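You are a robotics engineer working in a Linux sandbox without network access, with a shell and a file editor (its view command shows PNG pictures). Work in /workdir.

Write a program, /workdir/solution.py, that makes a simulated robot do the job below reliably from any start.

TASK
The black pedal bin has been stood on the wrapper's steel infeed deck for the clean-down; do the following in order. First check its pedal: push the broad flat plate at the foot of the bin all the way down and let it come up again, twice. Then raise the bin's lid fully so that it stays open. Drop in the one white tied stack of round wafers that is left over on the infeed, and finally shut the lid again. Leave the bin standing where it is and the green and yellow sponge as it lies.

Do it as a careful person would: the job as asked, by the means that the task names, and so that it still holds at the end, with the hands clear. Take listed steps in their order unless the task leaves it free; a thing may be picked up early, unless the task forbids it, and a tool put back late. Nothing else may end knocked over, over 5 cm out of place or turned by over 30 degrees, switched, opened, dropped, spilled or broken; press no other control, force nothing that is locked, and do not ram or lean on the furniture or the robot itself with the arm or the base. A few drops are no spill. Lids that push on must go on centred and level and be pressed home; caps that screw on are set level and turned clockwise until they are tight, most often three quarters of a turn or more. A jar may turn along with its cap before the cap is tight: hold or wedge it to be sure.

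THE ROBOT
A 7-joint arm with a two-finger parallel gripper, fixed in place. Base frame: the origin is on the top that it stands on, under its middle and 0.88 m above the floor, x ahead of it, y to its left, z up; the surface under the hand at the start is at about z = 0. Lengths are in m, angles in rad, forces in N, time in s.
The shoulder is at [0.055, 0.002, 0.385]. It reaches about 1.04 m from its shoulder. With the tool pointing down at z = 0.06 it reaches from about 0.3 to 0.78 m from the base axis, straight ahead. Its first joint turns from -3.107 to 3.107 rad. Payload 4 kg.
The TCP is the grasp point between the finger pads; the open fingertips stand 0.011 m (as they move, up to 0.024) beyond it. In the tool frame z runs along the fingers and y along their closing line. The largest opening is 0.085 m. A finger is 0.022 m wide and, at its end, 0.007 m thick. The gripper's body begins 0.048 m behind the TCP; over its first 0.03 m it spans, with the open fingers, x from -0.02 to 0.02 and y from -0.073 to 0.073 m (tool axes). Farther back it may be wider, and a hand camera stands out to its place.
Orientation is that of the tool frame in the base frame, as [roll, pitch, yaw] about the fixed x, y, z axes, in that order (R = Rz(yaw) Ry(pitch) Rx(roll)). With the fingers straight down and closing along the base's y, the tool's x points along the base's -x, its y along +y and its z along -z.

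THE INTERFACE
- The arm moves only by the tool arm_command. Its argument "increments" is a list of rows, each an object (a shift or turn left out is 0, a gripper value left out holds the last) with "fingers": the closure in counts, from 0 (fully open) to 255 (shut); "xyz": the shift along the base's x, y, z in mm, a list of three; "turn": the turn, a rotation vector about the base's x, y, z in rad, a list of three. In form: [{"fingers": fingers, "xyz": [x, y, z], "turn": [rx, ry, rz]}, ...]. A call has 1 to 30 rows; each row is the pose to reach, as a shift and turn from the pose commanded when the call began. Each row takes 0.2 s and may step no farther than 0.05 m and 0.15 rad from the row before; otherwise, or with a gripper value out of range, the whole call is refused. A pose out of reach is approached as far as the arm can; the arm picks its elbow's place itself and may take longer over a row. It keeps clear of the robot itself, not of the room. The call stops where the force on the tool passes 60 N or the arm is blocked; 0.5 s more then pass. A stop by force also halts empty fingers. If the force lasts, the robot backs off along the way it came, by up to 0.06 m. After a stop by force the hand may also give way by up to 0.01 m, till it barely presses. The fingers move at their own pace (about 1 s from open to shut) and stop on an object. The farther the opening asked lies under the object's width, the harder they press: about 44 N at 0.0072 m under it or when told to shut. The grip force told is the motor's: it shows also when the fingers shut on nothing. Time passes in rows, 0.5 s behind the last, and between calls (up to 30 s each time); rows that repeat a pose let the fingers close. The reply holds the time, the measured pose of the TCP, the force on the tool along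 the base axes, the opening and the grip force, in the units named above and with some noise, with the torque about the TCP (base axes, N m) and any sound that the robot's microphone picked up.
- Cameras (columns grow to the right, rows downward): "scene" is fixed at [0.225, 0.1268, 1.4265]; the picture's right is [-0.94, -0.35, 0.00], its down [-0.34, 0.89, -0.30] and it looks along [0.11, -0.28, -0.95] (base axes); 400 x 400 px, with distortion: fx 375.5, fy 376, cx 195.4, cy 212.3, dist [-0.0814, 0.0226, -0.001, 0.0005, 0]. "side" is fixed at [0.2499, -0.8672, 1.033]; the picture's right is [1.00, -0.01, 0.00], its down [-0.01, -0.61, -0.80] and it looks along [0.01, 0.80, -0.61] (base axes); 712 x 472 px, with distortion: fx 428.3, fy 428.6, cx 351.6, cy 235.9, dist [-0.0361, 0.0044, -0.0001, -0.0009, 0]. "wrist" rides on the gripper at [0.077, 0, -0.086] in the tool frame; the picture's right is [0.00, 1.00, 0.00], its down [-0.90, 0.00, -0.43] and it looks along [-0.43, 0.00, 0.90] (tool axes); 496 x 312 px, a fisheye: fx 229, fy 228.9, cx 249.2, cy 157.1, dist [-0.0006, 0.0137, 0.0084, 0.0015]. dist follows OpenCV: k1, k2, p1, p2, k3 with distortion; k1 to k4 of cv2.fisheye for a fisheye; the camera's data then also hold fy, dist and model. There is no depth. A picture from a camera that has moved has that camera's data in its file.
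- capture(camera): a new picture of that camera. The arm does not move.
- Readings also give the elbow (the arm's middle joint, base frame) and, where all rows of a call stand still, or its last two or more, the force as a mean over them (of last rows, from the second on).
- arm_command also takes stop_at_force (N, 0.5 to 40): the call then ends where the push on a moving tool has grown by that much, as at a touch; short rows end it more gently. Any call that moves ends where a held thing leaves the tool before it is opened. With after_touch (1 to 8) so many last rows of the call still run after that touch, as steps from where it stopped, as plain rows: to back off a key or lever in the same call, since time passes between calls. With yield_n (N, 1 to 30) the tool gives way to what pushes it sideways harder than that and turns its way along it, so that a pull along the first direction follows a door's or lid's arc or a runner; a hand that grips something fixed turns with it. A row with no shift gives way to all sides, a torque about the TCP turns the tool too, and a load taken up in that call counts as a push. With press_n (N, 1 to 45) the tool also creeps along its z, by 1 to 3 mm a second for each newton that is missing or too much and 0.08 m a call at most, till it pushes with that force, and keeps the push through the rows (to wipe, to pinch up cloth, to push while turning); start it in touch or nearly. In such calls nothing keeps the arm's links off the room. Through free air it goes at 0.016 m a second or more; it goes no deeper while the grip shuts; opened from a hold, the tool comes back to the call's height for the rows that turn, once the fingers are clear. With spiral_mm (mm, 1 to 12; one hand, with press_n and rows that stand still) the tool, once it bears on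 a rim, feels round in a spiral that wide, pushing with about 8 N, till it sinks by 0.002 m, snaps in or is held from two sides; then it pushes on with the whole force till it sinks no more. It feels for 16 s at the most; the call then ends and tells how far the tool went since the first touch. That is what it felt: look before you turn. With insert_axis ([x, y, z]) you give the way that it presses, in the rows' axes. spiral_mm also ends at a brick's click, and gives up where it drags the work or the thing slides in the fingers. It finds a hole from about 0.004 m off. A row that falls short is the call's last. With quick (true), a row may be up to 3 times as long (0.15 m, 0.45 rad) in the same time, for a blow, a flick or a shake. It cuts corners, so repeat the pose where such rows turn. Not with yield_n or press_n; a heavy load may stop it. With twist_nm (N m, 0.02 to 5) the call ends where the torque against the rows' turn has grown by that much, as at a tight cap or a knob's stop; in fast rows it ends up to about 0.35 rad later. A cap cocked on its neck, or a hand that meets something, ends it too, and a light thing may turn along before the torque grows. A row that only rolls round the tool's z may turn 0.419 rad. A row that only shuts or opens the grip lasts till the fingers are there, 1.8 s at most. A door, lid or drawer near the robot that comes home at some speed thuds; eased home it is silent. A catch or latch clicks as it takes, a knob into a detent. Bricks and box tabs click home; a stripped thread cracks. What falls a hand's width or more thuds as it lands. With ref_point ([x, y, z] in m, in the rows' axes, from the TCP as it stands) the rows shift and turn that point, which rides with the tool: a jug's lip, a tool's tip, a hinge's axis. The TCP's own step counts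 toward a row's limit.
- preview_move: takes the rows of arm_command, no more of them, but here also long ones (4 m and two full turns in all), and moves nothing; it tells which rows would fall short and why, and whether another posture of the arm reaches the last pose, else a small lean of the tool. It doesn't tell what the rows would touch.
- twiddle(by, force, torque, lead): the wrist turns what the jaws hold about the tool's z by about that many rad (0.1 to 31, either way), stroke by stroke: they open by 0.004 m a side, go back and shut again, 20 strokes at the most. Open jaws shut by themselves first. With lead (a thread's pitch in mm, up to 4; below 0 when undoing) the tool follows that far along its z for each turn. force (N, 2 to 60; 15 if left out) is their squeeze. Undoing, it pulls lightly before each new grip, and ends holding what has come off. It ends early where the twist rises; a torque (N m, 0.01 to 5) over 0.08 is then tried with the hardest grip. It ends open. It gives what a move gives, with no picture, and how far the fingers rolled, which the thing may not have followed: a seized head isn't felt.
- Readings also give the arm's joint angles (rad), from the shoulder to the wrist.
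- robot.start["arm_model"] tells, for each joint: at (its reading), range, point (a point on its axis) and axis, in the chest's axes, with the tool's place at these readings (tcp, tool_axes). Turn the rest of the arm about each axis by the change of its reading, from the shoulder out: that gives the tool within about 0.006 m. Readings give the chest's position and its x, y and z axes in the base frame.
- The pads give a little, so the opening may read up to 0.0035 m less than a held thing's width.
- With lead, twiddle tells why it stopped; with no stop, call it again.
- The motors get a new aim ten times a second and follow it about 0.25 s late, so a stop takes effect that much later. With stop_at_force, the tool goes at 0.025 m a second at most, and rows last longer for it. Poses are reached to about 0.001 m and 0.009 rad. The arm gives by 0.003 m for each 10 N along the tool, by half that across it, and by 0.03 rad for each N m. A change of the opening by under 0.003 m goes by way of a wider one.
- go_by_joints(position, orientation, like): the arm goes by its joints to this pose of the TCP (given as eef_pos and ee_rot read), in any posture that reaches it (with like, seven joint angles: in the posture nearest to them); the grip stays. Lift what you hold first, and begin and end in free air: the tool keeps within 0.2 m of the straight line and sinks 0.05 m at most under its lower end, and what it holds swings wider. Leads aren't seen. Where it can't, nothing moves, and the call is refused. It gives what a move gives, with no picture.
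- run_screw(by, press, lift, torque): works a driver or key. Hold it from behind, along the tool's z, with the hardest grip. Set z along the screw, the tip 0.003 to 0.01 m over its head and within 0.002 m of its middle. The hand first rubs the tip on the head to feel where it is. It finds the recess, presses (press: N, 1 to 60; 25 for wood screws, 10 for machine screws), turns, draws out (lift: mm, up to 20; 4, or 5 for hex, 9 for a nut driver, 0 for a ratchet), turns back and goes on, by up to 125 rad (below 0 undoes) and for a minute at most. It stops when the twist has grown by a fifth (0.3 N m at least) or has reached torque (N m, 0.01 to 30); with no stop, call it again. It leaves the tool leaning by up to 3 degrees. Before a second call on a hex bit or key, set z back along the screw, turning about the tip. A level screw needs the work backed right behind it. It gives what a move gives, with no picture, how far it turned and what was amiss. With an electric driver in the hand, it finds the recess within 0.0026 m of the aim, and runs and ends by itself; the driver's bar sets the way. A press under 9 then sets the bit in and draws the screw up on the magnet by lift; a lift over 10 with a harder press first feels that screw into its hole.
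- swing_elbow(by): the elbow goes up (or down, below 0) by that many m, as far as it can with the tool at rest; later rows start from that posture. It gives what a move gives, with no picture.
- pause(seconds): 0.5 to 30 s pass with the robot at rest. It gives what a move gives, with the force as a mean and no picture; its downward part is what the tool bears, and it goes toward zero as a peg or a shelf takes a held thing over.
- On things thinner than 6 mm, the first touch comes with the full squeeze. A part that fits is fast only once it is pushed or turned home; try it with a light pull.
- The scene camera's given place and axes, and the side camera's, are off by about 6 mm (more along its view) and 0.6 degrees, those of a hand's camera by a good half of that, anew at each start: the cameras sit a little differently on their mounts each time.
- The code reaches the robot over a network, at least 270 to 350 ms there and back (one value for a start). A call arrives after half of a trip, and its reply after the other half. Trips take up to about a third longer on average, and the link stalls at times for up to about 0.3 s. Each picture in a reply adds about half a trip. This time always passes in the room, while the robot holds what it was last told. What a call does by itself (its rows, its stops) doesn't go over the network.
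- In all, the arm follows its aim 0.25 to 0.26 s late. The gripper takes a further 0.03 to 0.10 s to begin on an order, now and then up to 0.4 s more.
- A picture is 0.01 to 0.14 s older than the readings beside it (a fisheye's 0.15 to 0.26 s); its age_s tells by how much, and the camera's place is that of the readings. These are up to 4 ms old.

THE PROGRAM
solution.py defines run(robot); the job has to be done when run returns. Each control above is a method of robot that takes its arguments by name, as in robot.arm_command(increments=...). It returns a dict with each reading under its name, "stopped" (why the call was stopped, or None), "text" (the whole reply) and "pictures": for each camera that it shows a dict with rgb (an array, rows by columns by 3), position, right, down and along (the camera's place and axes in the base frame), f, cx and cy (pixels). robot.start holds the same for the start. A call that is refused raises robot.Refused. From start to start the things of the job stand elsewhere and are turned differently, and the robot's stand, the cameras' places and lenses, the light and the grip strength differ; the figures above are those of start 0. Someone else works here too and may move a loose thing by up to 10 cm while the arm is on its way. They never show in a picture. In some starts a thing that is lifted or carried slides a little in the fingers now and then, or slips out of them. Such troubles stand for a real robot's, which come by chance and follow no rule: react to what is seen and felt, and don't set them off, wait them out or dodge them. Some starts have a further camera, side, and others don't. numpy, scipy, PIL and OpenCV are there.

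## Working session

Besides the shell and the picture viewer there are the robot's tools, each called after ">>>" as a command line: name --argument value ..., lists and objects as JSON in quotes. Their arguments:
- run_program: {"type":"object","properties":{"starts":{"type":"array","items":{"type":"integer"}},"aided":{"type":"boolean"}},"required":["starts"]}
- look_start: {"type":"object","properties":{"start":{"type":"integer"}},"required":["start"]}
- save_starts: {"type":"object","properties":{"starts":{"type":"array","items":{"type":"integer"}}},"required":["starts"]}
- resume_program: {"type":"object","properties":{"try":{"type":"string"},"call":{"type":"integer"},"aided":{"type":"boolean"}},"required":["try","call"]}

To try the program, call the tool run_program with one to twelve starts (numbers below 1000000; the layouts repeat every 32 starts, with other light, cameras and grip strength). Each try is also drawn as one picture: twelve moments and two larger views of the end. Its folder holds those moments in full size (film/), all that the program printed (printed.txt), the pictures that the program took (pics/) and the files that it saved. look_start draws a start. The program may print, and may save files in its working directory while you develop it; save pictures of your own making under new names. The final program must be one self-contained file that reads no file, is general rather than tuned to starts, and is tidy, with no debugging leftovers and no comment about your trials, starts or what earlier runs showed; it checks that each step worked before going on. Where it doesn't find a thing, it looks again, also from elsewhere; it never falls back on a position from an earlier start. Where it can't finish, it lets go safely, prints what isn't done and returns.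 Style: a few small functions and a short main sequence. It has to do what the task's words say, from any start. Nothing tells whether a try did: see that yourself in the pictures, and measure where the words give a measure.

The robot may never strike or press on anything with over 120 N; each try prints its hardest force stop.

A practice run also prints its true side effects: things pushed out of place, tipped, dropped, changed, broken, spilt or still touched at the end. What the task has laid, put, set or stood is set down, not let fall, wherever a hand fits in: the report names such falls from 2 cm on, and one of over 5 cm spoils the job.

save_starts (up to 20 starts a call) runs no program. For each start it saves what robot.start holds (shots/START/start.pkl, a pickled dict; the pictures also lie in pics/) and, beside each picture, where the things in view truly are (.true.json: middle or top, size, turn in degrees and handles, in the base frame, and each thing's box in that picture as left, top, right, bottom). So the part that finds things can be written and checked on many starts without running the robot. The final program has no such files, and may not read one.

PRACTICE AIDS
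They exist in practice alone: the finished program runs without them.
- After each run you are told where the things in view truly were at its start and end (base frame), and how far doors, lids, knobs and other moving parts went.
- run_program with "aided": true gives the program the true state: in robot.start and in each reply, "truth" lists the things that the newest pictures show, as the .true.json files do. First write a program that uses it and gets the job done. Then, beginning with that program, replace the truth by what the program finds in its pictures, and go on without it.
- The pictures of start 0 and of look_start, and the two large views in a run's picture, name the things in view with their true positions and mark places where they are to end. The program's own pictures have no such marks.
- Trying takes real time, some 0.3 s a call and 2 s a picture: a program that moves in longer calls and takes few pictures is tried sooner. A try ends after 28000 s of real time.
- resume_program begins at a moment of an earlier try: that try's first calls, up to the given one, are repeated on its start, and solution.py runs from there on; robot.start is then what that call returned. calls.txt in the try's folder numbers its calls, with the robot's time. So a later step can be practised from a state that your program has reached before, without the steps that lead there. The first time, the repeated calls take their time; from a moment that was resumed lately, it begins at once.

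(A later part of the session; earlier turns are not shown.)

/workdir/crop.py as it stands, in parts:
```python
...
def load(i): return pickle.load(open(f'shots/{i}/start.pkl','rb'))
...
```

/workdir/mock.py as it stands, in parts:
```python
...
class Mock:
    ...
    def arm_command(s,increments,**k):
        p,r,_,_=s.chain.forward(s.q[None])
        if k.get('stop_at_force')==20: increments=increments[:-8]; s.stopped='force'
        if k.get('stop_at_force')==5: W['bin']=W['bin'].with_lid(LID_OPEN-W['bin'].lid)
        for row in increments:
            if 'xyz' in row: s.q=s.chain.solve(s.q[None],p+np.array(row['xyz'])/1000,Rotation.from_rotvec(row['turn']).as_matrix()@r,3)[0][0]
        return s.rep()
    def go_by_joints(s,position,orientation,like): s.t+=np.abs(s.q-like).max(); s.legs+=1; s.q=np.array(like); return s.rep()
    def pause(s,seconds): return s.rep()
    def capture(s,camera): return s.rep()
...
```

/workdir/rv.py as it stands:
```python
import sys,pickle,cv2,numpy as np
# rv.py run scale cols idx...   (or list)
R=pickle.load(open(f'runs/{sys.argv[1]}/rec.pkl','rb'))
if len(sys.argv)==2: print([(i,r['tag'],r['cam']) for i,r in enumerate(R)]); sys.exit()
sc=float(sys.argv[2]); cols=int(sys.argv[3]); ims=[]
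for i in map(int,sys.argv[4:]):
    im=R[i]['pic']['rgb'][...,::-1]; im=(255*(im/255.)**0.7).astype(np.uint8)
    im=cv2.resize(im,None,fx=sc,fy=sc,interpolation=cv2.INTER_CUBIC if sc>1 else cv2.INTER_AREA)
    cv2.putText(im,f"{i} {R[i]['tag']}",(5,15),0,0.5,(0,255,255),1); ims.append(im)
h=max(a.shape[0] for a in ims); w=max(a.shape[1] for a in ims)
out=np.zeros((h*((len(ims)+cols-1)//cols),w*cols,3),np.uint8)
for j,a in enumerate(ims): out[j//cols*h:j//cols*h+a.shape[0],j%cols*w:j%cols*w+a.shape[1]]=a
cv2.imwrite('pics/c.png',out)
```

>>> run_program --starts '[65,66,67,69]' --aided true

```text
start 65: the program crashed; ended at 101 s after 40 calls; force stops 0; side effects: none; picture: runs/012_start65/film.png
truly, at the start (base frame, m): pedal middle [0.604, -0.003, 0.039], turned to -0.0 degrees (shut 0.0, open 6.0); pedal bin lid middle [0.605, 0.146, 0.363], turned to -0.0 degrees (shut 0.0, open 94.0); long tied wafer stack middle [0.342, 0.596, 0.037], turned -15.0 degrees; pedal bin middle [0.605, 0.147, 0.173], turned -1.0 degrees
truly, at the end (base frame, m): pedal middle [0.604, -0.003, 0.039], turned to -0.0 degrees (shut 0.0, open 6.0); pedal bin lid middle [0.606, 0.295, 0.474], turned to 94.0 degrees (shut 0.0, open 94.0); long tied wafer stack middle [0.342, 0.596, 0.037], turned -15.0 degrees; pedal bin middle [0.605, 0.147, 0.173], turned -1.0 degrees; wafer crumb middle [0.362, 0.498, 0.046], turned 5.0 degrees; chain pusher middle [0.335, 0.4, 0.002], slid to -0.0 (shut -0.104, open 0.004); chain carrier middle [0.335, 0.404, -0.086], slid to 0.0 (shut -0.675, open 1.438); chain carrier middle [0.238, 0.404, -0.086], slid to 0.0 (shut -0.578, open 1.534); chain carrier middle [0.453, 0.404, -0.086], slid to 0.0 (shut -0.793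, open 1.32); chain pusher middle [0.55, 0.4, 0.002], slid to -0.0 (shut -0.104, open 0.004); chain pusher middle [0.12, 0.4, 0.002], slid to -0.0 (shut -0.104, open 0.004); chain carrier middle [0.55, 0.404, -0.086], slid to 0.0 (shut -0.89, open 1.223); chain carrier middle [0.12, 0.404, -0.086], slid to 0.0 (shut -0.46, open 1.653); sliding guide rail middle [0.587, 0.327, 0.023], slid to 0.0 (shut 0.0, open 0.03); chain carrier middle [0.023, 0.404, -0.086], slid to 0.0 (shut -0.363, open 1.749); chain carrier middle [0.668, 0.404, -0.086], slid to 0.0 (shut -1.008, open 1.104)
truly, parts that move: pedal turns from 0 (shut) to 6 (open) degrees: -0 at the start, -0 to -0 on the way, -0 at the end; pedal bin lid turns from 0 (shut) to 94 (open) degrees: -0 at the start, -0 to 94 on the way, 94 at the end; chain pusher slides from -104 (shut) to 4 (open) mm: -0 at the start, -0 to -0 on the way, -0 at the end; chain carrier slides from -675 (shut) to 1438 (open) mm: 0 at the start, 0 to 0 on the way, 0 at the end; sliding guide rail slides from 0 (shut) to 30 (open) mm: 0 at the start, 0 to 0 on the way, 0 at the end; chain carrier slides from -578 (shut) to 1534 (open) mm: 0 at the start, 0 to 0 on the way, 0 at the end; chain carrier slides from -793 (shut) to 1320 (open) mm: 0 at the start, 0 to 0 on the way, 0 at the end; chain carrier slides from -460 (shut) to 1653 (open) mm: 0 at the start, 0 to 0 on the way, 0 at the end
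picks 0 rolls 0 swings 1 presses 0 see_bin 2 see_stack 2 lost 0 thuds 0 refused 0 [2.8 1.  0.1 0.9] [1.3 1.8 0.  0.3]
Traceback (most recent call last):
  File "solution.py", line 913, in run
    try: _run(robot)
         ~~~~^^^^^^^
  File "solution.py", line 938, in _awkward
    i,q = arm.choose(paths,bin_); arm.travel(q,bin_)
          ~~~~~~~~~~^^^^^^^^^^^^
  File "solution.py", line 240, in choose
    raise Unreachable("the arm has no clear way to that place")
<run_path>.Unreachable: the arm has no clear way to that place

start 66: the program crashed; ended at 124 s after 48 calls; force stops 0; side effects: none; picture: runs/012_start66/film.png
truly, at the start (base frame, m): pedal middle [0.41, 0.143, 0.039], turned to -0.0 degrees (shut 0.0, open 6.0); pedal bin lid middle [0.536, 0.064, 0.363], turned to -0.0 degrees (shut 0.0, open 94.0); long tied wafer stack middle [0.721, -0.503, 0.037], turned 16.0 degrees; pedal bin middle [0.537, 0.063, 0.173], turned -122.0 degrees
truly, at the end (base frame, m): pedal middle [0.41, 0.142, 0.039], turned to -0.0 degrees (shut 0.0, open 6.0); pedal bin lid middle [0.663, -0.016, 0.474], turned to 94.0 degrees (shut 0.0, open 94.0); long tied wafer stack middle [0.721, -0.503, 0.037], turned 16.0 degrees; pedal bin middle [0.537, 0.062, 0.173], turned -122.0 degrees; chain pusher middle [0.701, -0.3, 0.002], slid to -0.0 (shut -0.104, open 0.004); wafer crumb middle [0.888, -0.398, 0.046], turned -175.0 degrees; sliding guide rail middle [0.663, -0.227, 0.023], slid to 0.0 (shut 0.0, open 0.03); chain pusher middle [0.486, -0.3, 0.002], slid to -0.0 (shut -0.104, open 0.004); chain pusher middle [0.916, -0.3, 0.002], slid to -0.0 (shut -0.104, open 0.004)
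truly, parts that move: pedal turns from 0 (shut) to 6 (open) degrees: -0 at the start, -0 to -0 on the way, -0 at the end; pedal bin lid turns from 0 (shut) to 94 (open) degrees: -0 at the start, -0 to 94 on the way, 94 at the end; chain pusher slides from -104 (shut) to 4 (open) mm: -0 at the start, -0 to -0 on the way, -0 at the end; sliding guide rail slides from 0 (shut) to 30 (open) mm: 0 at the start, 0 to 0 on the way, 0 at the end
picks 0 rolls 0 swings 1 presses 0 see_bin 2 see_stack 2 lost 0 thuds 0 refused 0 [2.9 0.9 0.7 0.8] [1.3 0.  2.4 0.4]
Traceback (most recent call last):
  File "solution.py", line 913, in run
    try: _run(robot)
         ~~~~^^^^^^^
  File "solution.py", line 938, in _awkward
    i,q = arm.choose(paths,bin_); arm.travel(q,bin_)
          ~~~~~~~~~~^^^^^^^^^^^^
  File "solution.py", line 240, in choose
    raise Unreachable("the arm has no clear way to that place")
<run_path>.Unreachable: the arm has no clear way to that place

start 67: the program crashed; ended at 111 s after 47 calls; force stops 0; side effects: none; picture: runs/012_start67/film.png
truly, at the start (base frame, m): pedal middle [0.165, 0.463, 0.039], turned to -0.0 degrees (shut 0.0, open 6.0); pedal bin lid middle [0.313, 0.484, 0.363], turned to -0.0 degrees (shut 0.0, open 94.0); long tied wafer stack middle [0.788, 0.175, 0.037], turned 86.0 degrees; pedal bin middle [0.314, 0.484, 0.173], turned -82.0 degrees
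truly, at the end (base frame, m): pedal middle [0.165, 0.463, 0.039], turned to -0.0 degrees (shut 0.0, open 6.0); pedal bin lid middle [0.461, 0.504, 0.474], turned to 94.0 degrees (shut 0.0, open 94.0); long tied wafer stack middle [0.788, 0.175, 0.037], turned 86.0 degrees; pedal bin middle [0.314, 0.484, 0.173], turned -82.0 degrees; wafer crumb middle [0.768, 0.276, 0.046], turned -130.0 degrees; chain pusher middle [0.718, 0.365, 0.002], slid to -0.0 (shut -0.104, open 0.004); chain pusher middle [0.566, 0.212, 0.002], slid to -0.0 (shut -0.104, open 0.004); sliding guide rail middle [0.488, 0.237, 0.023], slid to 0.0 (shut 0.0, open 0.03); chain pusher middle [0.87, 0.517, 0.002], slid to -0.0 (shut -0.104, open 0.004); chain pusher middle [0.414, 0.06, 0.002], slid to -0.0 (shut -0.104, open 0.004)
truly, parts that move: pedal turns from 0 (shut) to 6 (open) degrees: -0 at the start, -0 to -0 on the way, -0 at the end; pedal bin lid turns from 0 (shut) to 94 (open) degrees: -0 at the start, -0 to 94 on the way, 94 at the end; sliding guide rail slides from 0 (shut) to 30 (open) mm: 0 at the start, 0 to 0 on the way, 0 at the end; chain pusher slides from -104 (shut) to 4 (open) mm: -0 at the start, -0 to -0 on the way, -0 at the end
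picks 0 rolls 0 swings 1 presses 0 see_bin 2 see_stack 2 lost 0 thuds 0 refused 0 [0.1 1.8 0.8 0.3] [0.5 0.9 0.  1. ]
Traceback (most recent call last):
  File "solution.py", line 913, in run
    try: _run(robot)
         ~~~~^^^^^^^
  File "solution.py", line 938, in _awkward
    i,q = arm.choose(paths,bin_); arm.travel(q,bin_)
          ~~~~~~~~~~^^^^^^^^^^^^
  File "solution.py", line 240, in choose
    raise Unreachable("the arm has no clear way to that place")
<run_path>.Unreachable: the arm has no clear way to that place

start 69: the program crashed; ended at 224 s after 96 calls; force stops 0; side effects: stack on the floor; picture: runs/012_start69/film.png
truly, at the start (base frame, m): pedal middle [0.277, 0.423, 0.039], turned to -0.0 degrees (shut 0.0, open 6.0); pedal bin lid middle [0.424, 0.45, 0.363], turned to -0.0 degrees (shut 0.0, open 94.0); long tied wafer stack middle [0.799, 0.168, 0.037], turned 107.0 degrees; pedal bin middle [0.425, 0.45, 0.173], turned -80.0 degrees
truly, at the end (base frame, m): pedal middle [0.277, 0.423, 0.039], turned to -0.0 degrees (shut 0.0, open 6.0); pedal bin lid middle [0.57, 0.477, 0.474], turned to 94.0 degrees (shut 0.0, open 94.0); pedal bin middle [0.425, 0.45, 0.173], turned -80.0 degrees; sliding guide rail middle [0.558, 0.308, 0.023], slid to 0.0 (shut 0.0, open 0.03); chain pusher middle [0.637, 0.283, 0.002], slid to -0.0 (shut -0.104, open 0.004); chain pusher middle [0.485, 0.131, 0.002], slid to -0.0 (shut -0.104, open 0.004); chain carrier middle [0.64, 0.28, -0.086], slid to 0.0 (shut -0.89, open 1.223); chain pusher middle [0.789, 0.435, 0.002], slid to -0.0 (shut -0.104, open 0.004); chain carrier middle [0.556, 0.196, -0.086], slid to 0.0 (shut -1.008, open 1.104); chain carrier middle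 [0.708, 0.348, -0.086], slid to 0.0 (shut -0.793, open 1.32); chain carrier middle [0.488, 0.128, -0.086], slid to 0.0 (shut -1.104, open 1.008); chain carrier middle [0.792, 0.432, -0.086], slid to 0.0 (shut -0.675, open 1.438); sponge middle [0.651, 0.693, 0.016]
truly, parts that move: pedal turns from 0 (shut) to 6 (open) degrees: -0 at the start, -0 to -0 on the way, -0 at the end; pedal bin lid turns from 0 (shut) to 94 (open) degrees: -0 at the start, -0 to 94 on the way, 94 at the end; sliding guide rail slides from 0 (shut) to 30 (open) mm: 0 at the start, 0 to 0 on the way, 0 at the end; chain pusher slides from -104 (shut) to 4 (open) mm: -0 at the start, -0 to -0 on the way, -0 at the end; chain carrier slides from -1223 (shut) to 890 (open) mm: 0 at the start, 0 to 0 on the way, 0 at the end; chain carrier slides from -890 (shut) to 1223 (open) mm: 0 at the start, 0 to 0 on the way, 0 at the end; chain carrier slides from -1008 (shut) to 1104 (open) mm: 0 at the start, 0 to 0 on the way, 0 at the end; chain carrier slides from -793 (shut) to 1320 (open) mm: 0 at the start, 0 to 0 on the way, 0 at the end
picks 0 rolls 0 swings 1 presses 0 see_bin 2 see_stack 10 lost 0 thuds 1 refused 0 [1.2 0.3 0.5 0.1] [1.3 0.1 0.  1.1]
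Traceback (most recent call last):
  File "solution.py", line 913, in run
    try: _run(robot)
         ~~~~^^^^^^^
  File "solution.py", line 929, in _awkward
    stack, hold, way = reach_stack(arm, bin_, stack)
                       ~~~~~~~~~~~^^^^^^^^^^^^^^^^^^
  File "solution.py", line 802, in reach_stack
    planned, stack = stack, see_stack(arm.look(), stack[0], stack) or find_stack(arm, bin_, stack[0])
                                                                      ~~~~~~~~~~^^^^^^^^^^^^^^^^^^^^^
  File "solution.py", line 904, in g
    try: r=f(*a,**k)
           ~^^^^^^^^
  File "solution.py", line 717, in find_stack
    raise Failed("the stack was not found")
<run_path>.Failed: the stack was not found
```

```bash
cd /workdir && cut -c1-210 runs/012_start69/log.txt | sed -n '20,85p'; grep -h "empty bin" runs/012_*/log.txt; grep -h -B3 "empty bin" runs/012_*/log.txt | grep climb
```

```text
=> find_front [array([0.4241, 0.45  ]), array([-168.9,    0. ])]
=> find_bin [array([0.4241, 0.45  ]), array([-168.9,    0. ])]
== swing_lid
== plan_fork
=> plan_fork (array([90., 80.]), array([18.,  0.]))
arm_co t 24.9 p [0.3219, 0.403, 0.5155] F [-0.8, 0.0, 0.6]  gap 0.0465 0.0 q [0.96, 0.19, -0.07, 1.34, 0.05, 1.32, 1.58]   
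go_by_ t 30.9 p [0.5491, 0.5307, 0.737] F [-0.2, 0.0, -0.3]  gap 0.0465 0.0 q [0.44, 0.29, -0.36, 1.5, 0.73, -0.29, 1.25]   
go_by_ t 34.7 p [0.0478, 0.3851, 0.4012] F [0.2, -0.3, -0.1]  gap 0.0465 0.1 q [0.56, 0.02, -0.35, 2.43, 1.7, -0.93, 1.29]   
go_by_ t 36.8 p [0.2988, 0.3495, 0.3875] F [0.5, -0.2, -0.1]  gap 0.0465 0.1 q [0.2, 0.42, -0.0, 2.3, 1.7, -1.28, 1.12]   
arm_co t 37.8 p [0.2958, 0.3486, 0.3773] F [-0.2, -0.2, -0.9]  gap 0.0465 0.0 q [0.19, 0.45, -0.01, 2.33, 1.67, -1.28, 1.22]   
arm_co t 40.6 p [0.2887, 0.3963, 0.3616] F [0.1, 0.6, -0.5]  gap 0.0465 0.1 q [0.3, 0.5, -0.07, 2.31, 1.51, -1.18, 1.26]   
arm_co t 47.3 p [0.5861, 0.4477, 0.6198] F [0.5, -0.1, 0.1]  gap 0.0465 0.1 q [0.26, 0.77, 0.02, 0.85, 1.72, -1.53, -1.56]   
arm_co t 52.7 p [0.5975, 0.4489, 0.6182] F [-1.4, -0.1, 0.5]  gap 0.0465 0.9 q [0.25, 0.81, 0.02, 0.77, 1.72, -1.55, -1.65] stopped in row 23: the force on the tool chan  
arm_co t 54.1 p [0.5976, 0.4488, 0.6183] F [-0.1, -0.3, 0.0]  gap 0.0469 0.9 q [0.25, 0.82, 0.03, 0.76, 1.72, -1.55, -1.65] stopped in row 3: the force on the tool chang  
arm_co t 56.5 p [0.5894, 0.3961, 0.6296] F [0.4, 0.1, 0.1]  gap 0.0466 0.0 q [0.17, 0.74, 0.03, 0.87, 1.72, -1.61, -1.54]   
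arm_co t 58.1 p [0.5897, 0.3961, 0.6289] F [0.3, 0.1, 0.7]  gap 0.0852 0.1 q [0.17, 0.74, 0.03, 0.87, 1.72, -1.61, -1.54]   
=> swing_lid [array([0.4241, 0.45  ]), array([-168.9,   94. ])]
== look_at_bin
go_by_ t 60.7 p [0.6128, 0.3269, 0.6674] F [-1.0, -0.9, -0.2]  gap 0.0852 0.0 q [0.13, 0.45, 0.12, 1.21, 1.73, -1.35, -1.13]   
go_by_ t 62.6 p [0.5455, 0.3121, 0.649] F [-0.5, -1.1, 0.1]  gap 0.0852 0.0 q [0.17, 0.19, 0.12, 1.59, 1.75, -1.15, -0.81]   
go_by_ t 65.0 p [0.4199, 0.3001, 0.536] F [0.2, -0.1, 0.0]  gap 0.0852 0.1 q [0.23, -0.09, 0.04, 2.14, 1.72, -0.83, -0.43]   
pause t 66.3 p [0.4199, 0.3, 0.5357] F [-0.6, 0.6, -0.4]  gap 0.0852 0.1 q [0.23, -0.09, 0.04, 2.14, 1.73, -0.83, -0.43]   
  pic 2 wrist {'n lid': 94.0, 'stack': [0.799, 0.168, 0.037]}
== see_bin
=> climb (array([ 0.424,  0.45 , -2.948,  1.643]), np.float64(0.78))
=> see_bin [array([0.4238, 0.45  ]), array([-168.9,   94.1]), 'err', array([ 1.2, -0.3,  0.5,  0.1])]
=> look_at_bin [array([0.4238, 0.45  ]), array([-168.9,   94.1])]
== find_stack
go_by_ t 72.9 p [0.7029, 0.1914, 0.4653] F [-0.1, -0.2, 0.3]  gap 0.0852 0.1 q [0.32, 0.32, 0.05, 1.79, 0.74, -0.02, 0.44]   
go_by_ t 77.0 p [0.5879, 0.3047, 0.2232] F [-0.1, 0.2, 0.2]  gap 0.0852 0.0 q [0.37, 0.74, -0.01, 1.44, -0.4, 0.79, 1.47]   
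pause t 78.3 p [0.5881, 0.3051, 0.2238] F [0.3, -0.7, 1.1]  gap 0.0852 0.0 q [0.37, 0.74, -0.01, 1.44, -0.4, 0.79, 1.47]   
  pic 3 wrist {'n lid': 94.0, 'stack': [0.799, 0.168, 0.037], ' rail': 0.0}
== see_stack
=> climb (array([0.633, 0.485, 0.034, 0.75 , 0.   ]), np.float64(0.65))
=> see_stack None
go_by_ t 84.0 p [0.3341, 0.0552, 0.23] F [0.6, 0.5, 0.6]  gap 0.0852 0.1 q [-0.04, 0.33, -0.05, 2.17, -0.22, 0.81, 2.77]   
pause t 85.3 p [0.3341, 0.0552, 0.2298] F [0.5, 0.2, 0.2]  gap 0.0852 0.0 q [-0.04, 0.33, -0.05, 2.17, -0.22, 0.81, 2.77]   
  pic 4 wrist {'n lid': 94.0, 'stack': [0.799, 0.168, 0.037], ' rail': 0.0}
== see_stack
=> climb (array([0.466, 0.245, 0.037, 1.009, 0.   ]), np.float64(0.39))
=> see_stack None
go_by_ t 89.3 p [0.2268, 0.2941, 0.387] F [-0.4, -0.1, -0.2]  gap 0.0852 0.1 q [0.51, 0.22, -0.45, 1.73, -0.11, 1.34, 2.48]   
go_by_ t 91.4 p [0.2099, 0.4439, 0.4388] F [0.7, -0.6, -0.2]  gap 0.0852 0.1 q [0.94, 0.4, -0.35, 1.28, 0.01, 1.47, 2.35]   
go_by_ t 93.8 p [0.0455, 0.55, 0.5178] F [0.1, -0.5, -0.2]  gap 0.0852 0.0 q [1.27, 0.58, -0.43, 0.77, -0.02, 1.72, 2.05]   
pause t 95.0 p [0.046, 0.5505, 0.5176] F [-0.4, 0.4, 0.1]  gap 0.0852 0.0 q [1.27, 0.59, -0.43, 0.77, -0.02, 1.72, 2.05]   
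  pic 5 wrist {'n lid': 94.0, 'stack': [0.799, 0.168, 0.037], ' rail': 0.0}
  pic 6 scene {'n lid': 94.0, 'stack': [0.799, 0.168, 0.037], ' rail': 0.0}
  pic 7 side {'n lid': 94.0, 'stack': [0.799, 0.168, 0.037], ' rail': 0.0}
go_by_ t 101.9 p [0.3691, 0.5254, 0.6899] F [0.2, 0.6, -0.4]  gap 0.0852 0.0 q [0.98, 0.44, -0.24, 0.55, 0.21, 1.57, 2.03]   
go_by_ t 104.2 p [0.6556, 0.2464, 0.7331] F [-0.1, 0.3, 0.8]  gap 0.0852 0.1 q [0.49, 0.36, 0.03, 0.68, 0.18, 1.28, 1.74]   
go_by_ t 106.6 p [0.6939, -0.1855, 0.7925] F [0.0, 0.5, -0.3]  gap 0.0852 0.1 q [-0.02, 0.27, 0.26, 0.82, 0.14, 1.0, 1.46]   
go_by_ t 110.0 p [0.5881, 0.3041, 0.224] F [-0.4, 0.6, 0.6]  gap 0.0852 0.0 q [0.37, 0.74, -0.0, 1.45, -0.42, 0.78, 1.48]   
pause t 111.3 p [0.5882, 0.3042, 0.2242] F [0.3, -0.2, -0.1]  gap 0.0852 0.0 q [0.37, 0.74, -0.0, 1.45, -0.42, 0.78, 1.48]   
  pic 8 wrist {'n lid': 94.0, 'stack': [0.799, 0.168, 0.037], ' rail': 0.0}
== see_stack
=> climb (array([0.634, 0.486, 0.037, 0.766, 0.   ]), np.float64(0.71))
=> see_stack None
go_by_ t 115.2 p [0.7571, 0.108, 0.2234] F [-0.4, -0.1, 0.8]  gap 0.0852 0.0 q [0.03, 0.92, -0.01, 1.06, -0.33, 0.92, 1.2]   
pause t 116.5 p [0.757, 0.1078, 0.2234] F [0.0, -0.3, 0.5]  gap 0.0852 0.0 q [0.03, 0.92, -0.01, 1.06, -0.33, 0.92, 1.2]   
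  pic 9 wrist {'n lid': 94.0, 'stack': [0.799, 0.168, 0.037], ' rail': 0.0}
== see_stack
=> climb (array([ 0.799,  0.169,  0.037, -1.293,  0.   ]), np.float64(1.67))
=> see_stack [array([0.7987, 0.1693, 0.037 ]), array([ 0.27, -0.96,  0.  ]), 'err', array([ 1.3, -0.1,  0. ,  1.1])]
=> find_stack 
== stack_in_bin
go_by_ t 120.7 p [0.7828, 0.1983, 0.5472] F [0.2, 0.3, 0.6]  gap 0.0852 0.1 q [0.12, 0.58, -0.08, 0.91, -0.28, 0.92, 1.01]   
empty bin seen as full: True
empty bin seen as full: False
empty bin seen as full: False
empty bin seen as full: False
=> climb (array([ 0.661,  0.126,  0.062, -0.525,  0.   ]), np.float64(1.15))
=> climb (array([0.599, 0.074, 0.062, 1.575, 0.   ]), np.float64(0.69))
=> climb (array([0.288, 0.469, 0.062, 0.241, 0.   ]), np.float64(0.52))
=> climb (array([ 0.385,  0.398,  0.062, -1.159,  0.   ]), np.float64(0.36))
```

View /workdir/runs/012_start69/film.png

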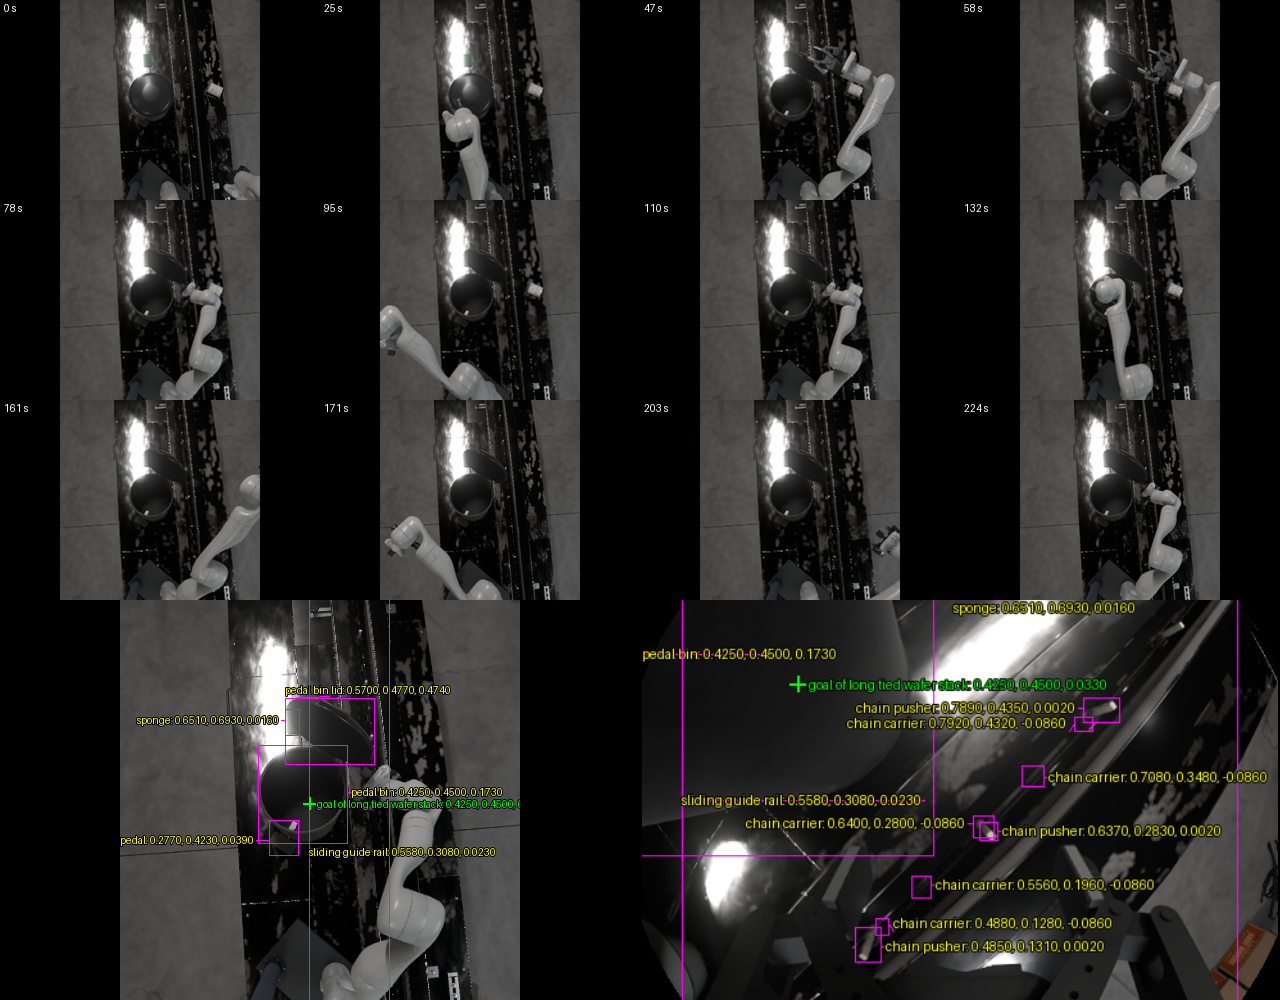

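```bash
cd /workdir && cut -c1-230 runs/012_start69/log.txt | sed -n '84,125p'; python rv.py 012_start69; python rv.py 012_start65; python rv.py 012_start69 1 3 3 9 10 11 12 13; cp pics/c.png pics/d.png; python rv.py 012_start65 2 1 4
```

```text
== stack_in_bin
go_by_ t 120.7 p [0.7828, 0.1983, 0.5472] F [0.2, 0.3, 0.6]  gap 0.0852 0.1 q [0.12, 0.58, -0.08, 0.91, -0.28, 0.92, 1.01]   
go_by_ t 123.2 p [0.5144, 0.236, 0.4736] F [0.3, 0.1, 1.0]  gap 0.0852 0.1 q [0.47, 0.28, -0.01, 1.35, -0.0, 1.25, 0.49]   
go_by_ t 125.4 p [0.3762, 0.4022, 0.4471] F [-0.5, 0.4, 0.7]  gap 0.0852 0.1 q [0.88, 0.23, -0.02, 1.52, 0.0, 1.04, 0.15]   
pause t 126.7 p [0.3767, 0.402, 0.4468] F [0.1, 0.0, -0.3]  gap 0.0852 0.1 q [0.88, 0.24, -0.02, 1.52, 0.0, 1.04, 0.15]   
  pic 10 wrist {'n lid': 94.0, 'stack': [0.799, 0.168, 0.037], ' rail': 0.0}
=> climb (array([ 0.372,  0.404,  0.062, -1.116,  0.   ]), np.float64(0.69))
go_by_ t 132.2 p [0.3695, 0.4624, 0.4421] F [0.0, 0.5, 1.4]  gap 0.0852 0.0 q [0.8, 0.51, -0.17, 1.09, -0.06, 1.42, -0.8]   
go_by_ t 135.1 p [0.4071, 0.4118, 0.4619] F [0.5, -0.7, 0.3]  gap 0.0852 0.0 q [0.89, 0.54, -0.03, 0.95, 0.09, 1.63, -1.48]   
go_by_ t 139.3 p [0.3933, 0.4551, 0.3972] F [0.3, -0.4, 0.7]  gap 0.0852 0.0 q [1.04, 0.72, 0.04, 0.86, 0.14, 1.66, -2.58]   
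pause t 140.6 p [0.3933, 0.4549, 0.3972] F [0.8, 0.5, 0.4]  gap 0.0852 0.0 q [1.04, 0.72, 0.04, 0.86, 0.14, 1.66, -2.58]   
  pic 11 wrist {'n lid': 94.0, 'stack': [0.799, 0.168, 0.037], ' rail': 0.0}
=> climb (array([ 0.385,  0.398,  0.062, -1.159,  0.   ]), np.float64(0.36))
=> stack_in_bin False
empty bin seen as full: False
== plan_grasp
=> plan_grasp [ 8.  0. 57.]
go_by_ t 143.7 p [0.4338, 0.3052, 0.5675] F [0.3, -0.2, 0.4]  gap 0.0852 0.1 q [0.92, 0.51, 0.18, 0.69, 0.2, 2.0, -2.24]   
go_by_ t 145.8 p [0.6192, 0.249, 0.5887] F [-0.8, -0.5, 0.0]  gap 0.0852 0.0 q [0.52, 0.53, 0.09, 0.63, 0.08, 1.61, -1.94]   
go_by_ t 148.7 p [0.7869, 0.1659, 0.126] F [0.1, -0.5, 0.1]  gap 0.0852 0.0 q [0.23, 1.25, 0.03, 0.59, -0.03, 1.16, -1.5]   
== plan_carry
=> plan_carry 
pause t 150.5 p [0.7869, 0.1659, 0.126] F [0.3, 0.4, 0.3]  gap 0.0852 0.0 q [0.23, 1.25, 0.03, 0.59, -0.03, 1.16, -1.5]  thud 
  pic 12 wrist {'n lid': 94.0, 'stack': [0.993, -0.028, -0.836], ' rail': 0.0}
== see_stack
=> climb (array([0.816, 0.196, 0.037, 1.228, 0.   ]), np.float64(0.24))
=> climb (array([ 0.801,  0.172,  0.037, -1.371,  0.   ]), np.float64(-0.11))
=> see_stack None
== find_stack
go_by_ t 153.8 p [0.7546, 0.2083, 0.2249] F [0.2, 0.4, 0.5]  gap 0.0852 0.1 q [0.43, 1.09, 0.03, 0.68, 0.3, 1.26, -1.56]   
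pause t 155.1 p [0.7551, 0.2078, 0.2246] F [0.0, 0.1, 0.1]  gap 0.0852 0.1 q [0.43, 1.09, 0.03, 0.68, 0.3, 1.26, -1.56]   
  pic 13 wrist {'n lid': 94.0, 'stack': [0.993, -0.028, -0.836], ' rail': 0.0}
== see_stack
=> climb (array([0.788, 0.319, 0.037, 0.791, 0.   ]), np.float64(0.5))
=> see_stack None
go_by_ t 160.9 p [0.7648, 0.0734, 0.6845] F [0.3, 0.8, -0.3]  gap 0.0852 0.1 q [0.29, 0.62, 0.0, 0.38, 0.44, 1.43, -0.44]   
go_by_ t 165.1 p [0.5743, 0.3379, 0.8157] F [0.6, 0.1, 0.3]  gap 0.0852 0.0 q [0.43, 0.3, -0.21, 0.56, 0.02, 1.31, 0.64]   
go_by_ t 169.0 p [0.052, 0.5262, 0.5121] F [1.1, -0.4, -0.7]  gap 0.0852 0.0 q [1.11, 0.4, -0.46, 1.13, -0.13, 1.43, 1.66]   
pause t 170.3 p [0.052, 0.5263, 0.512] F [-0.6, -0.2, -0.1]  gap 0.0852 0.1 q [1.11, 0.4, -0.46, 1.13, -0.13, 1.43, 1.66]   
  pic 14 wrist {'n lid': 94.0, 'stack': [0.993, -0.028, -0.836], ' rail': 0.0}
  pic 15 scene {'n lid': 94.0, 'stack': [0.993, -0.028, -0.836], ' rail': 0.0}
  pic 16 side {'n lid': 94.0, 'stack': [0.993, -0.028, -0.836], ' rail': 0.0}
[(0, 'find_bin', 'wrist'), (1, 'find_front', 'wrist'), (2, 'look_at_bin', 'wrist'), (3, 'find_stack', 'wrist'), (4, 'see_stack', 'wrist'), (5, 'see_stack', 'wrist'), (6, 'see_stack', 'scene'), (7, 'see_stack', 'side'), (8, 'see_stack', 'wrist'), (9, 'see_stack', 'wrist'), (10, 'stack_in_bin', 'wrist'), (11, 'stack_in_bin', 'wrist'), (12, 'plan_carry', 'wrist'), (13, 'find_stack', 'wrist'), (14, 'see_stack', 'wrist'), (15, 'see_stack', 'scene'), (16, 'see_stack', 'side'), (17, 'see_stack', 'wrist'), (18, 'see_stack', 'wrist'), (19, 'see_stack', 'wrist'), (20, 'see_stack', 'scene'), (21, 'see_stack', 'side'), (22, 'see_stack', 'wrist'), (23, 'see_stack', 'wrist')]
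[(0, 'find_bin', 'wrist'), (1, 'find_front', 'wrist'), (2, 'look_at_bin', 'wrist'), (3, 'find_stack', 'wrist'), (4, 'stack_in_bin', 'wrist'), (5, 'stack_in_bin', 'wrist'), (6, 'plan_carry', 'wrist')]
```

View /workdir/pics/d.png

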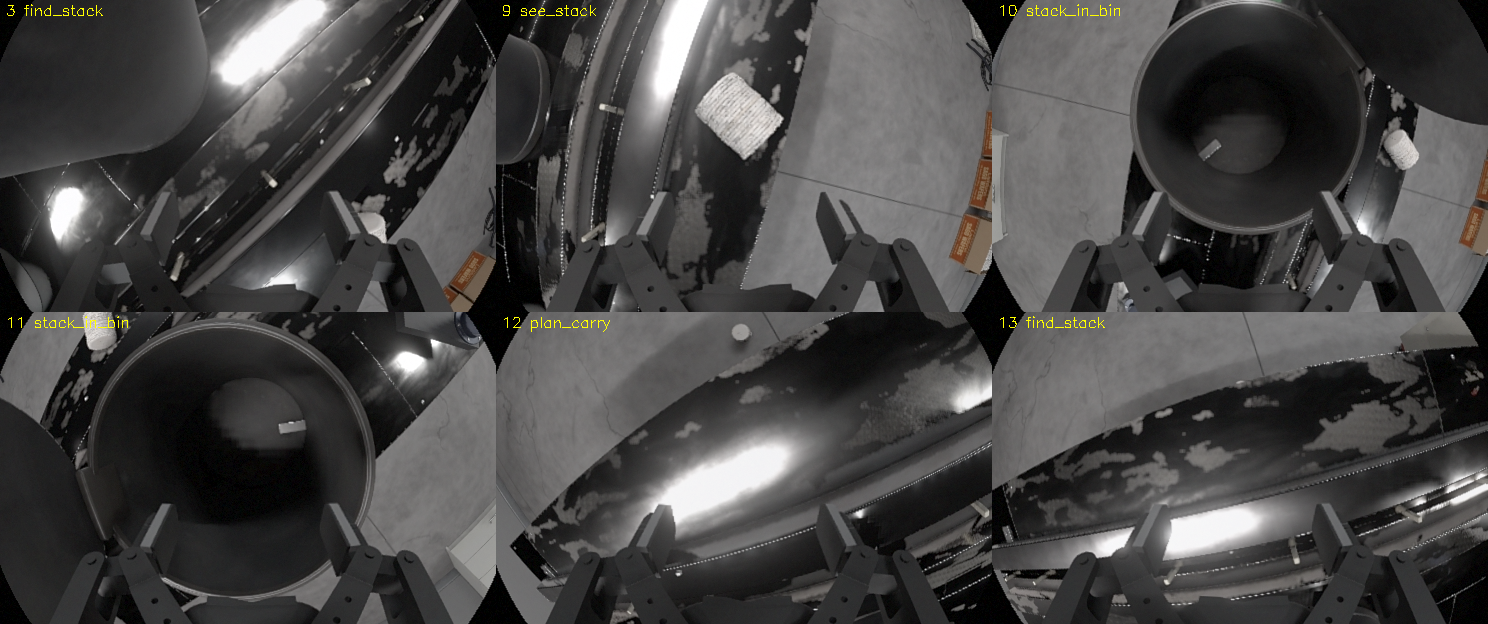

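View /workdir/pics/c.png

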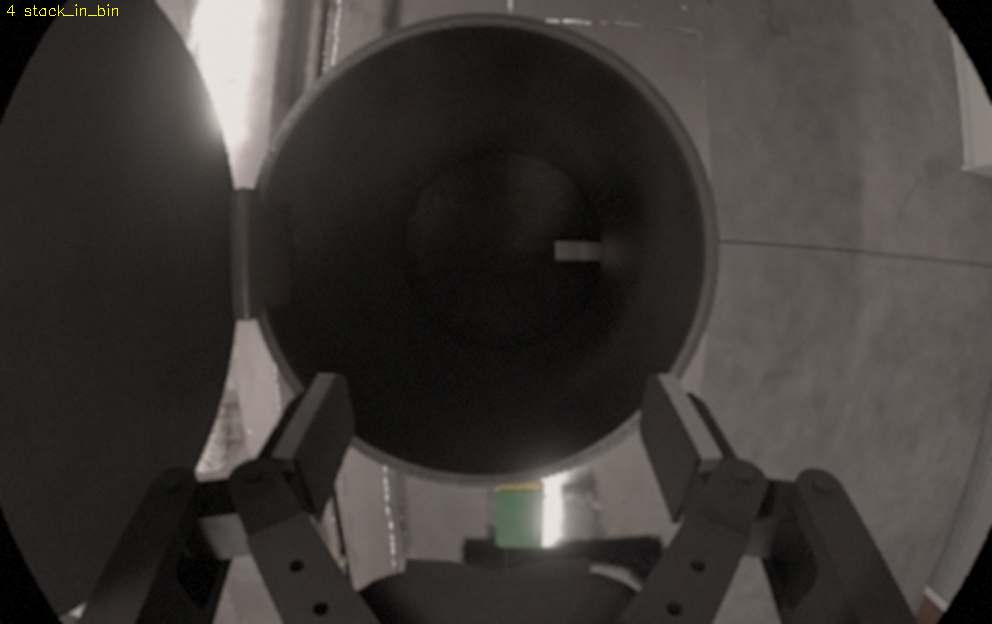

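```bash
cd /workdir && grep -n "14[0-9]\.[0-9] s\|150\.[0-9] s" runs/012_start69/calls.txt; python3 - <<'E'
import pickle,glob,numpy as np,os
for f in sorted(glob.glob('runs/0*/rec.pkl')):
    R=pickle.load(open(f,'rb')); prev=None
    for i,r in enumerate(R):
        t=r['truth'].get('long tied wafer stack')
        if not t: continue
        c=np.array(t['centre'])
        if prev is not None and np.linalg.norm(c-prev[0])>0.004 and abs(c[2]-0.062)>0.012:
            print(f.split('/')[1],i,r['tag'],prev[0],'->',c,'yaw',prev[1],t['yaw'],'d',np.linalg.norm((c-prev[0])[:2]).round(3),'tcp',r['pose'][0].round(2) if 'pose' in r else '')
        prev=(c,t['yaw'])
E
```

```text
56:56 140.6 s pause
57:57 140.9 s capture
58:58 143.7 s go_by_joints
59:59 145.8 s go_by_joints
60:60 148.7 s go_by_joints
61:61 150.5 s pause
62:62 150.8 s capture
008_start1 18 lost [0.343 0.598 0.037] -> [0.344 0.605 0.038] yaw -16.0 -16.0 d 0.007 tcp [0.34 0.6  0.13]
008_start10 12 stack3 [0.495 0.576 0.037] -> [0.59  0.554 0.037] yaw 151.0 176.0 d 0.098 tcp [0.49 0.56 0.13]
008_start10 14 lost [0.59  0.554 0.037] -> [0.765 0.567 0.038] yaw 176.0 -172.0 d 0.175 tcp [0.72 0.5  0.14]
008_start10 19 lost [0.765 0.567 0.038] -> [0.77  0.609 0.038] yaw -172.0 165.0 d 0.042 tcp [0.73 0.54 0.07]
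008_start14 13 lost [ 0.151 -0.812  0.037] -> [ 0.58  -0.934  0.037] yaw 45.0 135.0 d 0.446 tcp [ 0.29 -0.72  0.8 ]
010_start27 12 follow_stack [0.311 0.628 0.037] -> [0.375 0.569 0.037] yaw -86.0 -65.0 d 0.087 tcp [0.31 0.63 0.13]
011_start32 6 find_stack [0.689 0.188 0.037] -> [0.691 0.184 0.038] yaw -5.0 -5.0 d 0.004 tcp [0.62 0.16 0.23]
011_start39 6 find_stack [0.381 0.584 0.037] -> [0.43  0.108 0.038] yaw -121.0 -136.0 d 0.479 tcp [0.44 0.08 0.23]
012_start69 12 plan_carry [0.799 0.168 0.037] -> [ 0.993 -0.028 -0.836] yaw 107.0 90.0 d 0.276 tcp [0.79 0.17 0.13]
```

```bash
cd /workdir && cat > solution.py <<'E'
import numpy as np
from scipy.spatial.transform import Rotation
def run(robot):
    def show(tag, r):
        for cam in ('side',):
            c = robot.capture(camera=cam)
            st = [t for t in c.get('truth', []) if 'stack' in t['name']]
            print(tag, r['t'], r['eef_pos'], r['ft_force'], r.get('heard'), [(t['centre'], t['yaw']) for t in st])
    q = [0.23, 1.25, 0.03, 0.59, -0.03, 1.16, -1.5]
    import pickle
    rot = ROT
    r = robot.go_by_joints(position=[0.7869, 0.1659, 0.30], orientation=rot, like=q); show('high', r)
    for k in range(9):
        r = robot.arm_command(increments=[{'xyz': [0, 0, -19.3]}]); show(k, r)
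    for k in range(3):
        r = robot.pause(seconds=0.5); show('p', r)
E
python3 - <<'E'
import pickle
from scipy.spatial.transform import Rotation
R=pickle.load(open('/workdir/runs/012_start69/rec.pkl','rb'))
e=Rotation.from_matrix(R[12]['pose'][1]).as_euler('xyz').tolist()
s=open('/workdir/solution.py').read().replace('ROT',str(e)); open('/workdir/solution.py','w').write(s)
E
```

```text
(no output)
```

>>> resume_program --try "012_start69" --call 59 --aided true

```text
start 69: the program ran to its end; ended at 169 s after 26 calls; force stops 0; side effects: stack on the floor; picture: runs/013_start69/film.png
truly, at the start (base frame, m): pedal middle [0.277, 0.423, 0.039], turned to -0.0 degrees (shut 0.0, open 6.0); pedal bin lid middle [0.424, 0.45, 0.363], turned to -0.0 degrees (shut 0.0, open 94.0); long tied wafer stack middle [0.799, 0.168, 0.037], turned 107.0 degrees; pedal bin middle [0.425, 0.45, 0.173], turned -80.0 degrees
truly, at the end (base frame, m): pedal middle [0.277, 0.423, 0.039], turned to -0.0 degrees (shut 0.0, open 6.0); pedal bin lid middle [0.57, 0.477, 0.474], turned to 94.0 degrees (shut 0.0, open 94.0); long tied wafer stack middle [0.993, -0.028, -0.836], turned 90.0 degrees; pedal bin middle [0.425, 0.45, 0.173], turned -80.0 degrees; chain pusher middle [0.637, 0.283, 0.002], slid to -0.0 (shut -0.104, open 0.004); sliding guide rail middle [0.558, 0.308, 0.023], slid to 0.0 (shut 0.0, open 0.03); chain pusher middle [0.789, 0.435, 0.002], slid to -0.0 (shut -0.104, open 0.004); chain pusher middle [0.485, 0.131, 0.002], slid to -0.0 (shut -0.104, open 0.004); chain carrier middle [0.86, 0.5, -0.086], slid to 0.0 (shut -0.578, open 1.534)
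truly, parts that move: pedal turns from 0 (shut) to 6 (open) degrees: -0 at the start, -0 to -0 on the way, -0 at the end; pedal bin lid turns from 0 (shut) to 94 (open) degrees: -0 at the start, -0 to 94 on the way, 94 at the end; sliding guide rail slides from 0 (shut) to 30 (open) mm: 0 at the start, 0 to 0 on the way, 0 at the end; chain pusher slides from -104 (shut) to 4 (open) mm: -0 at the start, -0 to -0 on the way, -0 at the end; chain carrier slides from -890 (shut) to 1223 (open) mm: 0 at the start, 0 to 0 on the way, 0 at the end; chain carrier slides from -1008 (shut) to 1104 (open) mm: 0 at the start, 0 to 0 on the way, 0 at the end; chain carrier slides from -1223 (shut) to 890 (open) mm: 0 at the start, 0 to 0 on the way, 0 at the end; chain carrier slides from -1438 (shut) to 675 (open) mm: 0 at the start, 0 to 0 on the way, 0 at the end
high 148.7 [0.7864, 0.1652, 0.2997] [0.5, -0.2, -0.3] None [([0.799, 0.168, 0.037], 107.0)]
0 150.2 [0.7867, 0.1646, 0.281] [0.8, -0.5, -0.2] None [([0.799, 0.168, 0.037], 107.0)]
1 151.8 [0.7856, 0.1649, 0.2613] [0.6, 0.6, 0.2] None [([0.799, 0.168, 0.037], 107.0)]
2 153.4 [0.7863, 0.1659, 0.2416] [0.3, -0.2, -0.3] None [([0.799, 0.168, 0.037], 107.0)]
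3 155.1 [0.7862, 0.1659, 0.2216] [0.1, -0.5, -0.2] None [([0.799, 0.168, 0.037], 107.0)]
4 156.5 [0.7856, 0.1655, 0.2034] [0.9, 0.0, 0.7] None [([0.799, 0.168, 0.037], 107.0)]
5 158.1 [0.7865, 0.1645, 0.1839] [0.1, 0.3, 0.3] None [([0.799, 0.168, 0.037], 107.0)]
6 159.8 [0.7863, 0.1643, 0.1645] [-0.3, 0.0, -0.7] None [([0.799, 0.168, 0.037], 107.0)]
7 161.4 [0.7872, 0.1647, 0.1468] [-0.4, 0.4, 0.0] None [([0.799, 0.168, 0.037], 107.0)]
8 163.0 [0.7876, 0.1649, 0.1268] [-0.2, 0.1, -0.1] None [([0.83, 0.031, -0.003], 47.0)]
p 164.7 [0.7875, 0.1649, 0.1266] [-1.3, 0.0, -0.6] thud [([0.993, -0.028, -0.836], 90.0)]
p 166.5 [0.7875, 0.1649, 0.1265] [0.4, -0.3, -0.2] None [([0.993, -0.028, -0.836], 90.0)]
p 168.3 [0.7875, 0.1649, 0.1265] [0.2, 0.6, 0.0] None [([0.993, -0.028, -0.836], 90.0)]
```

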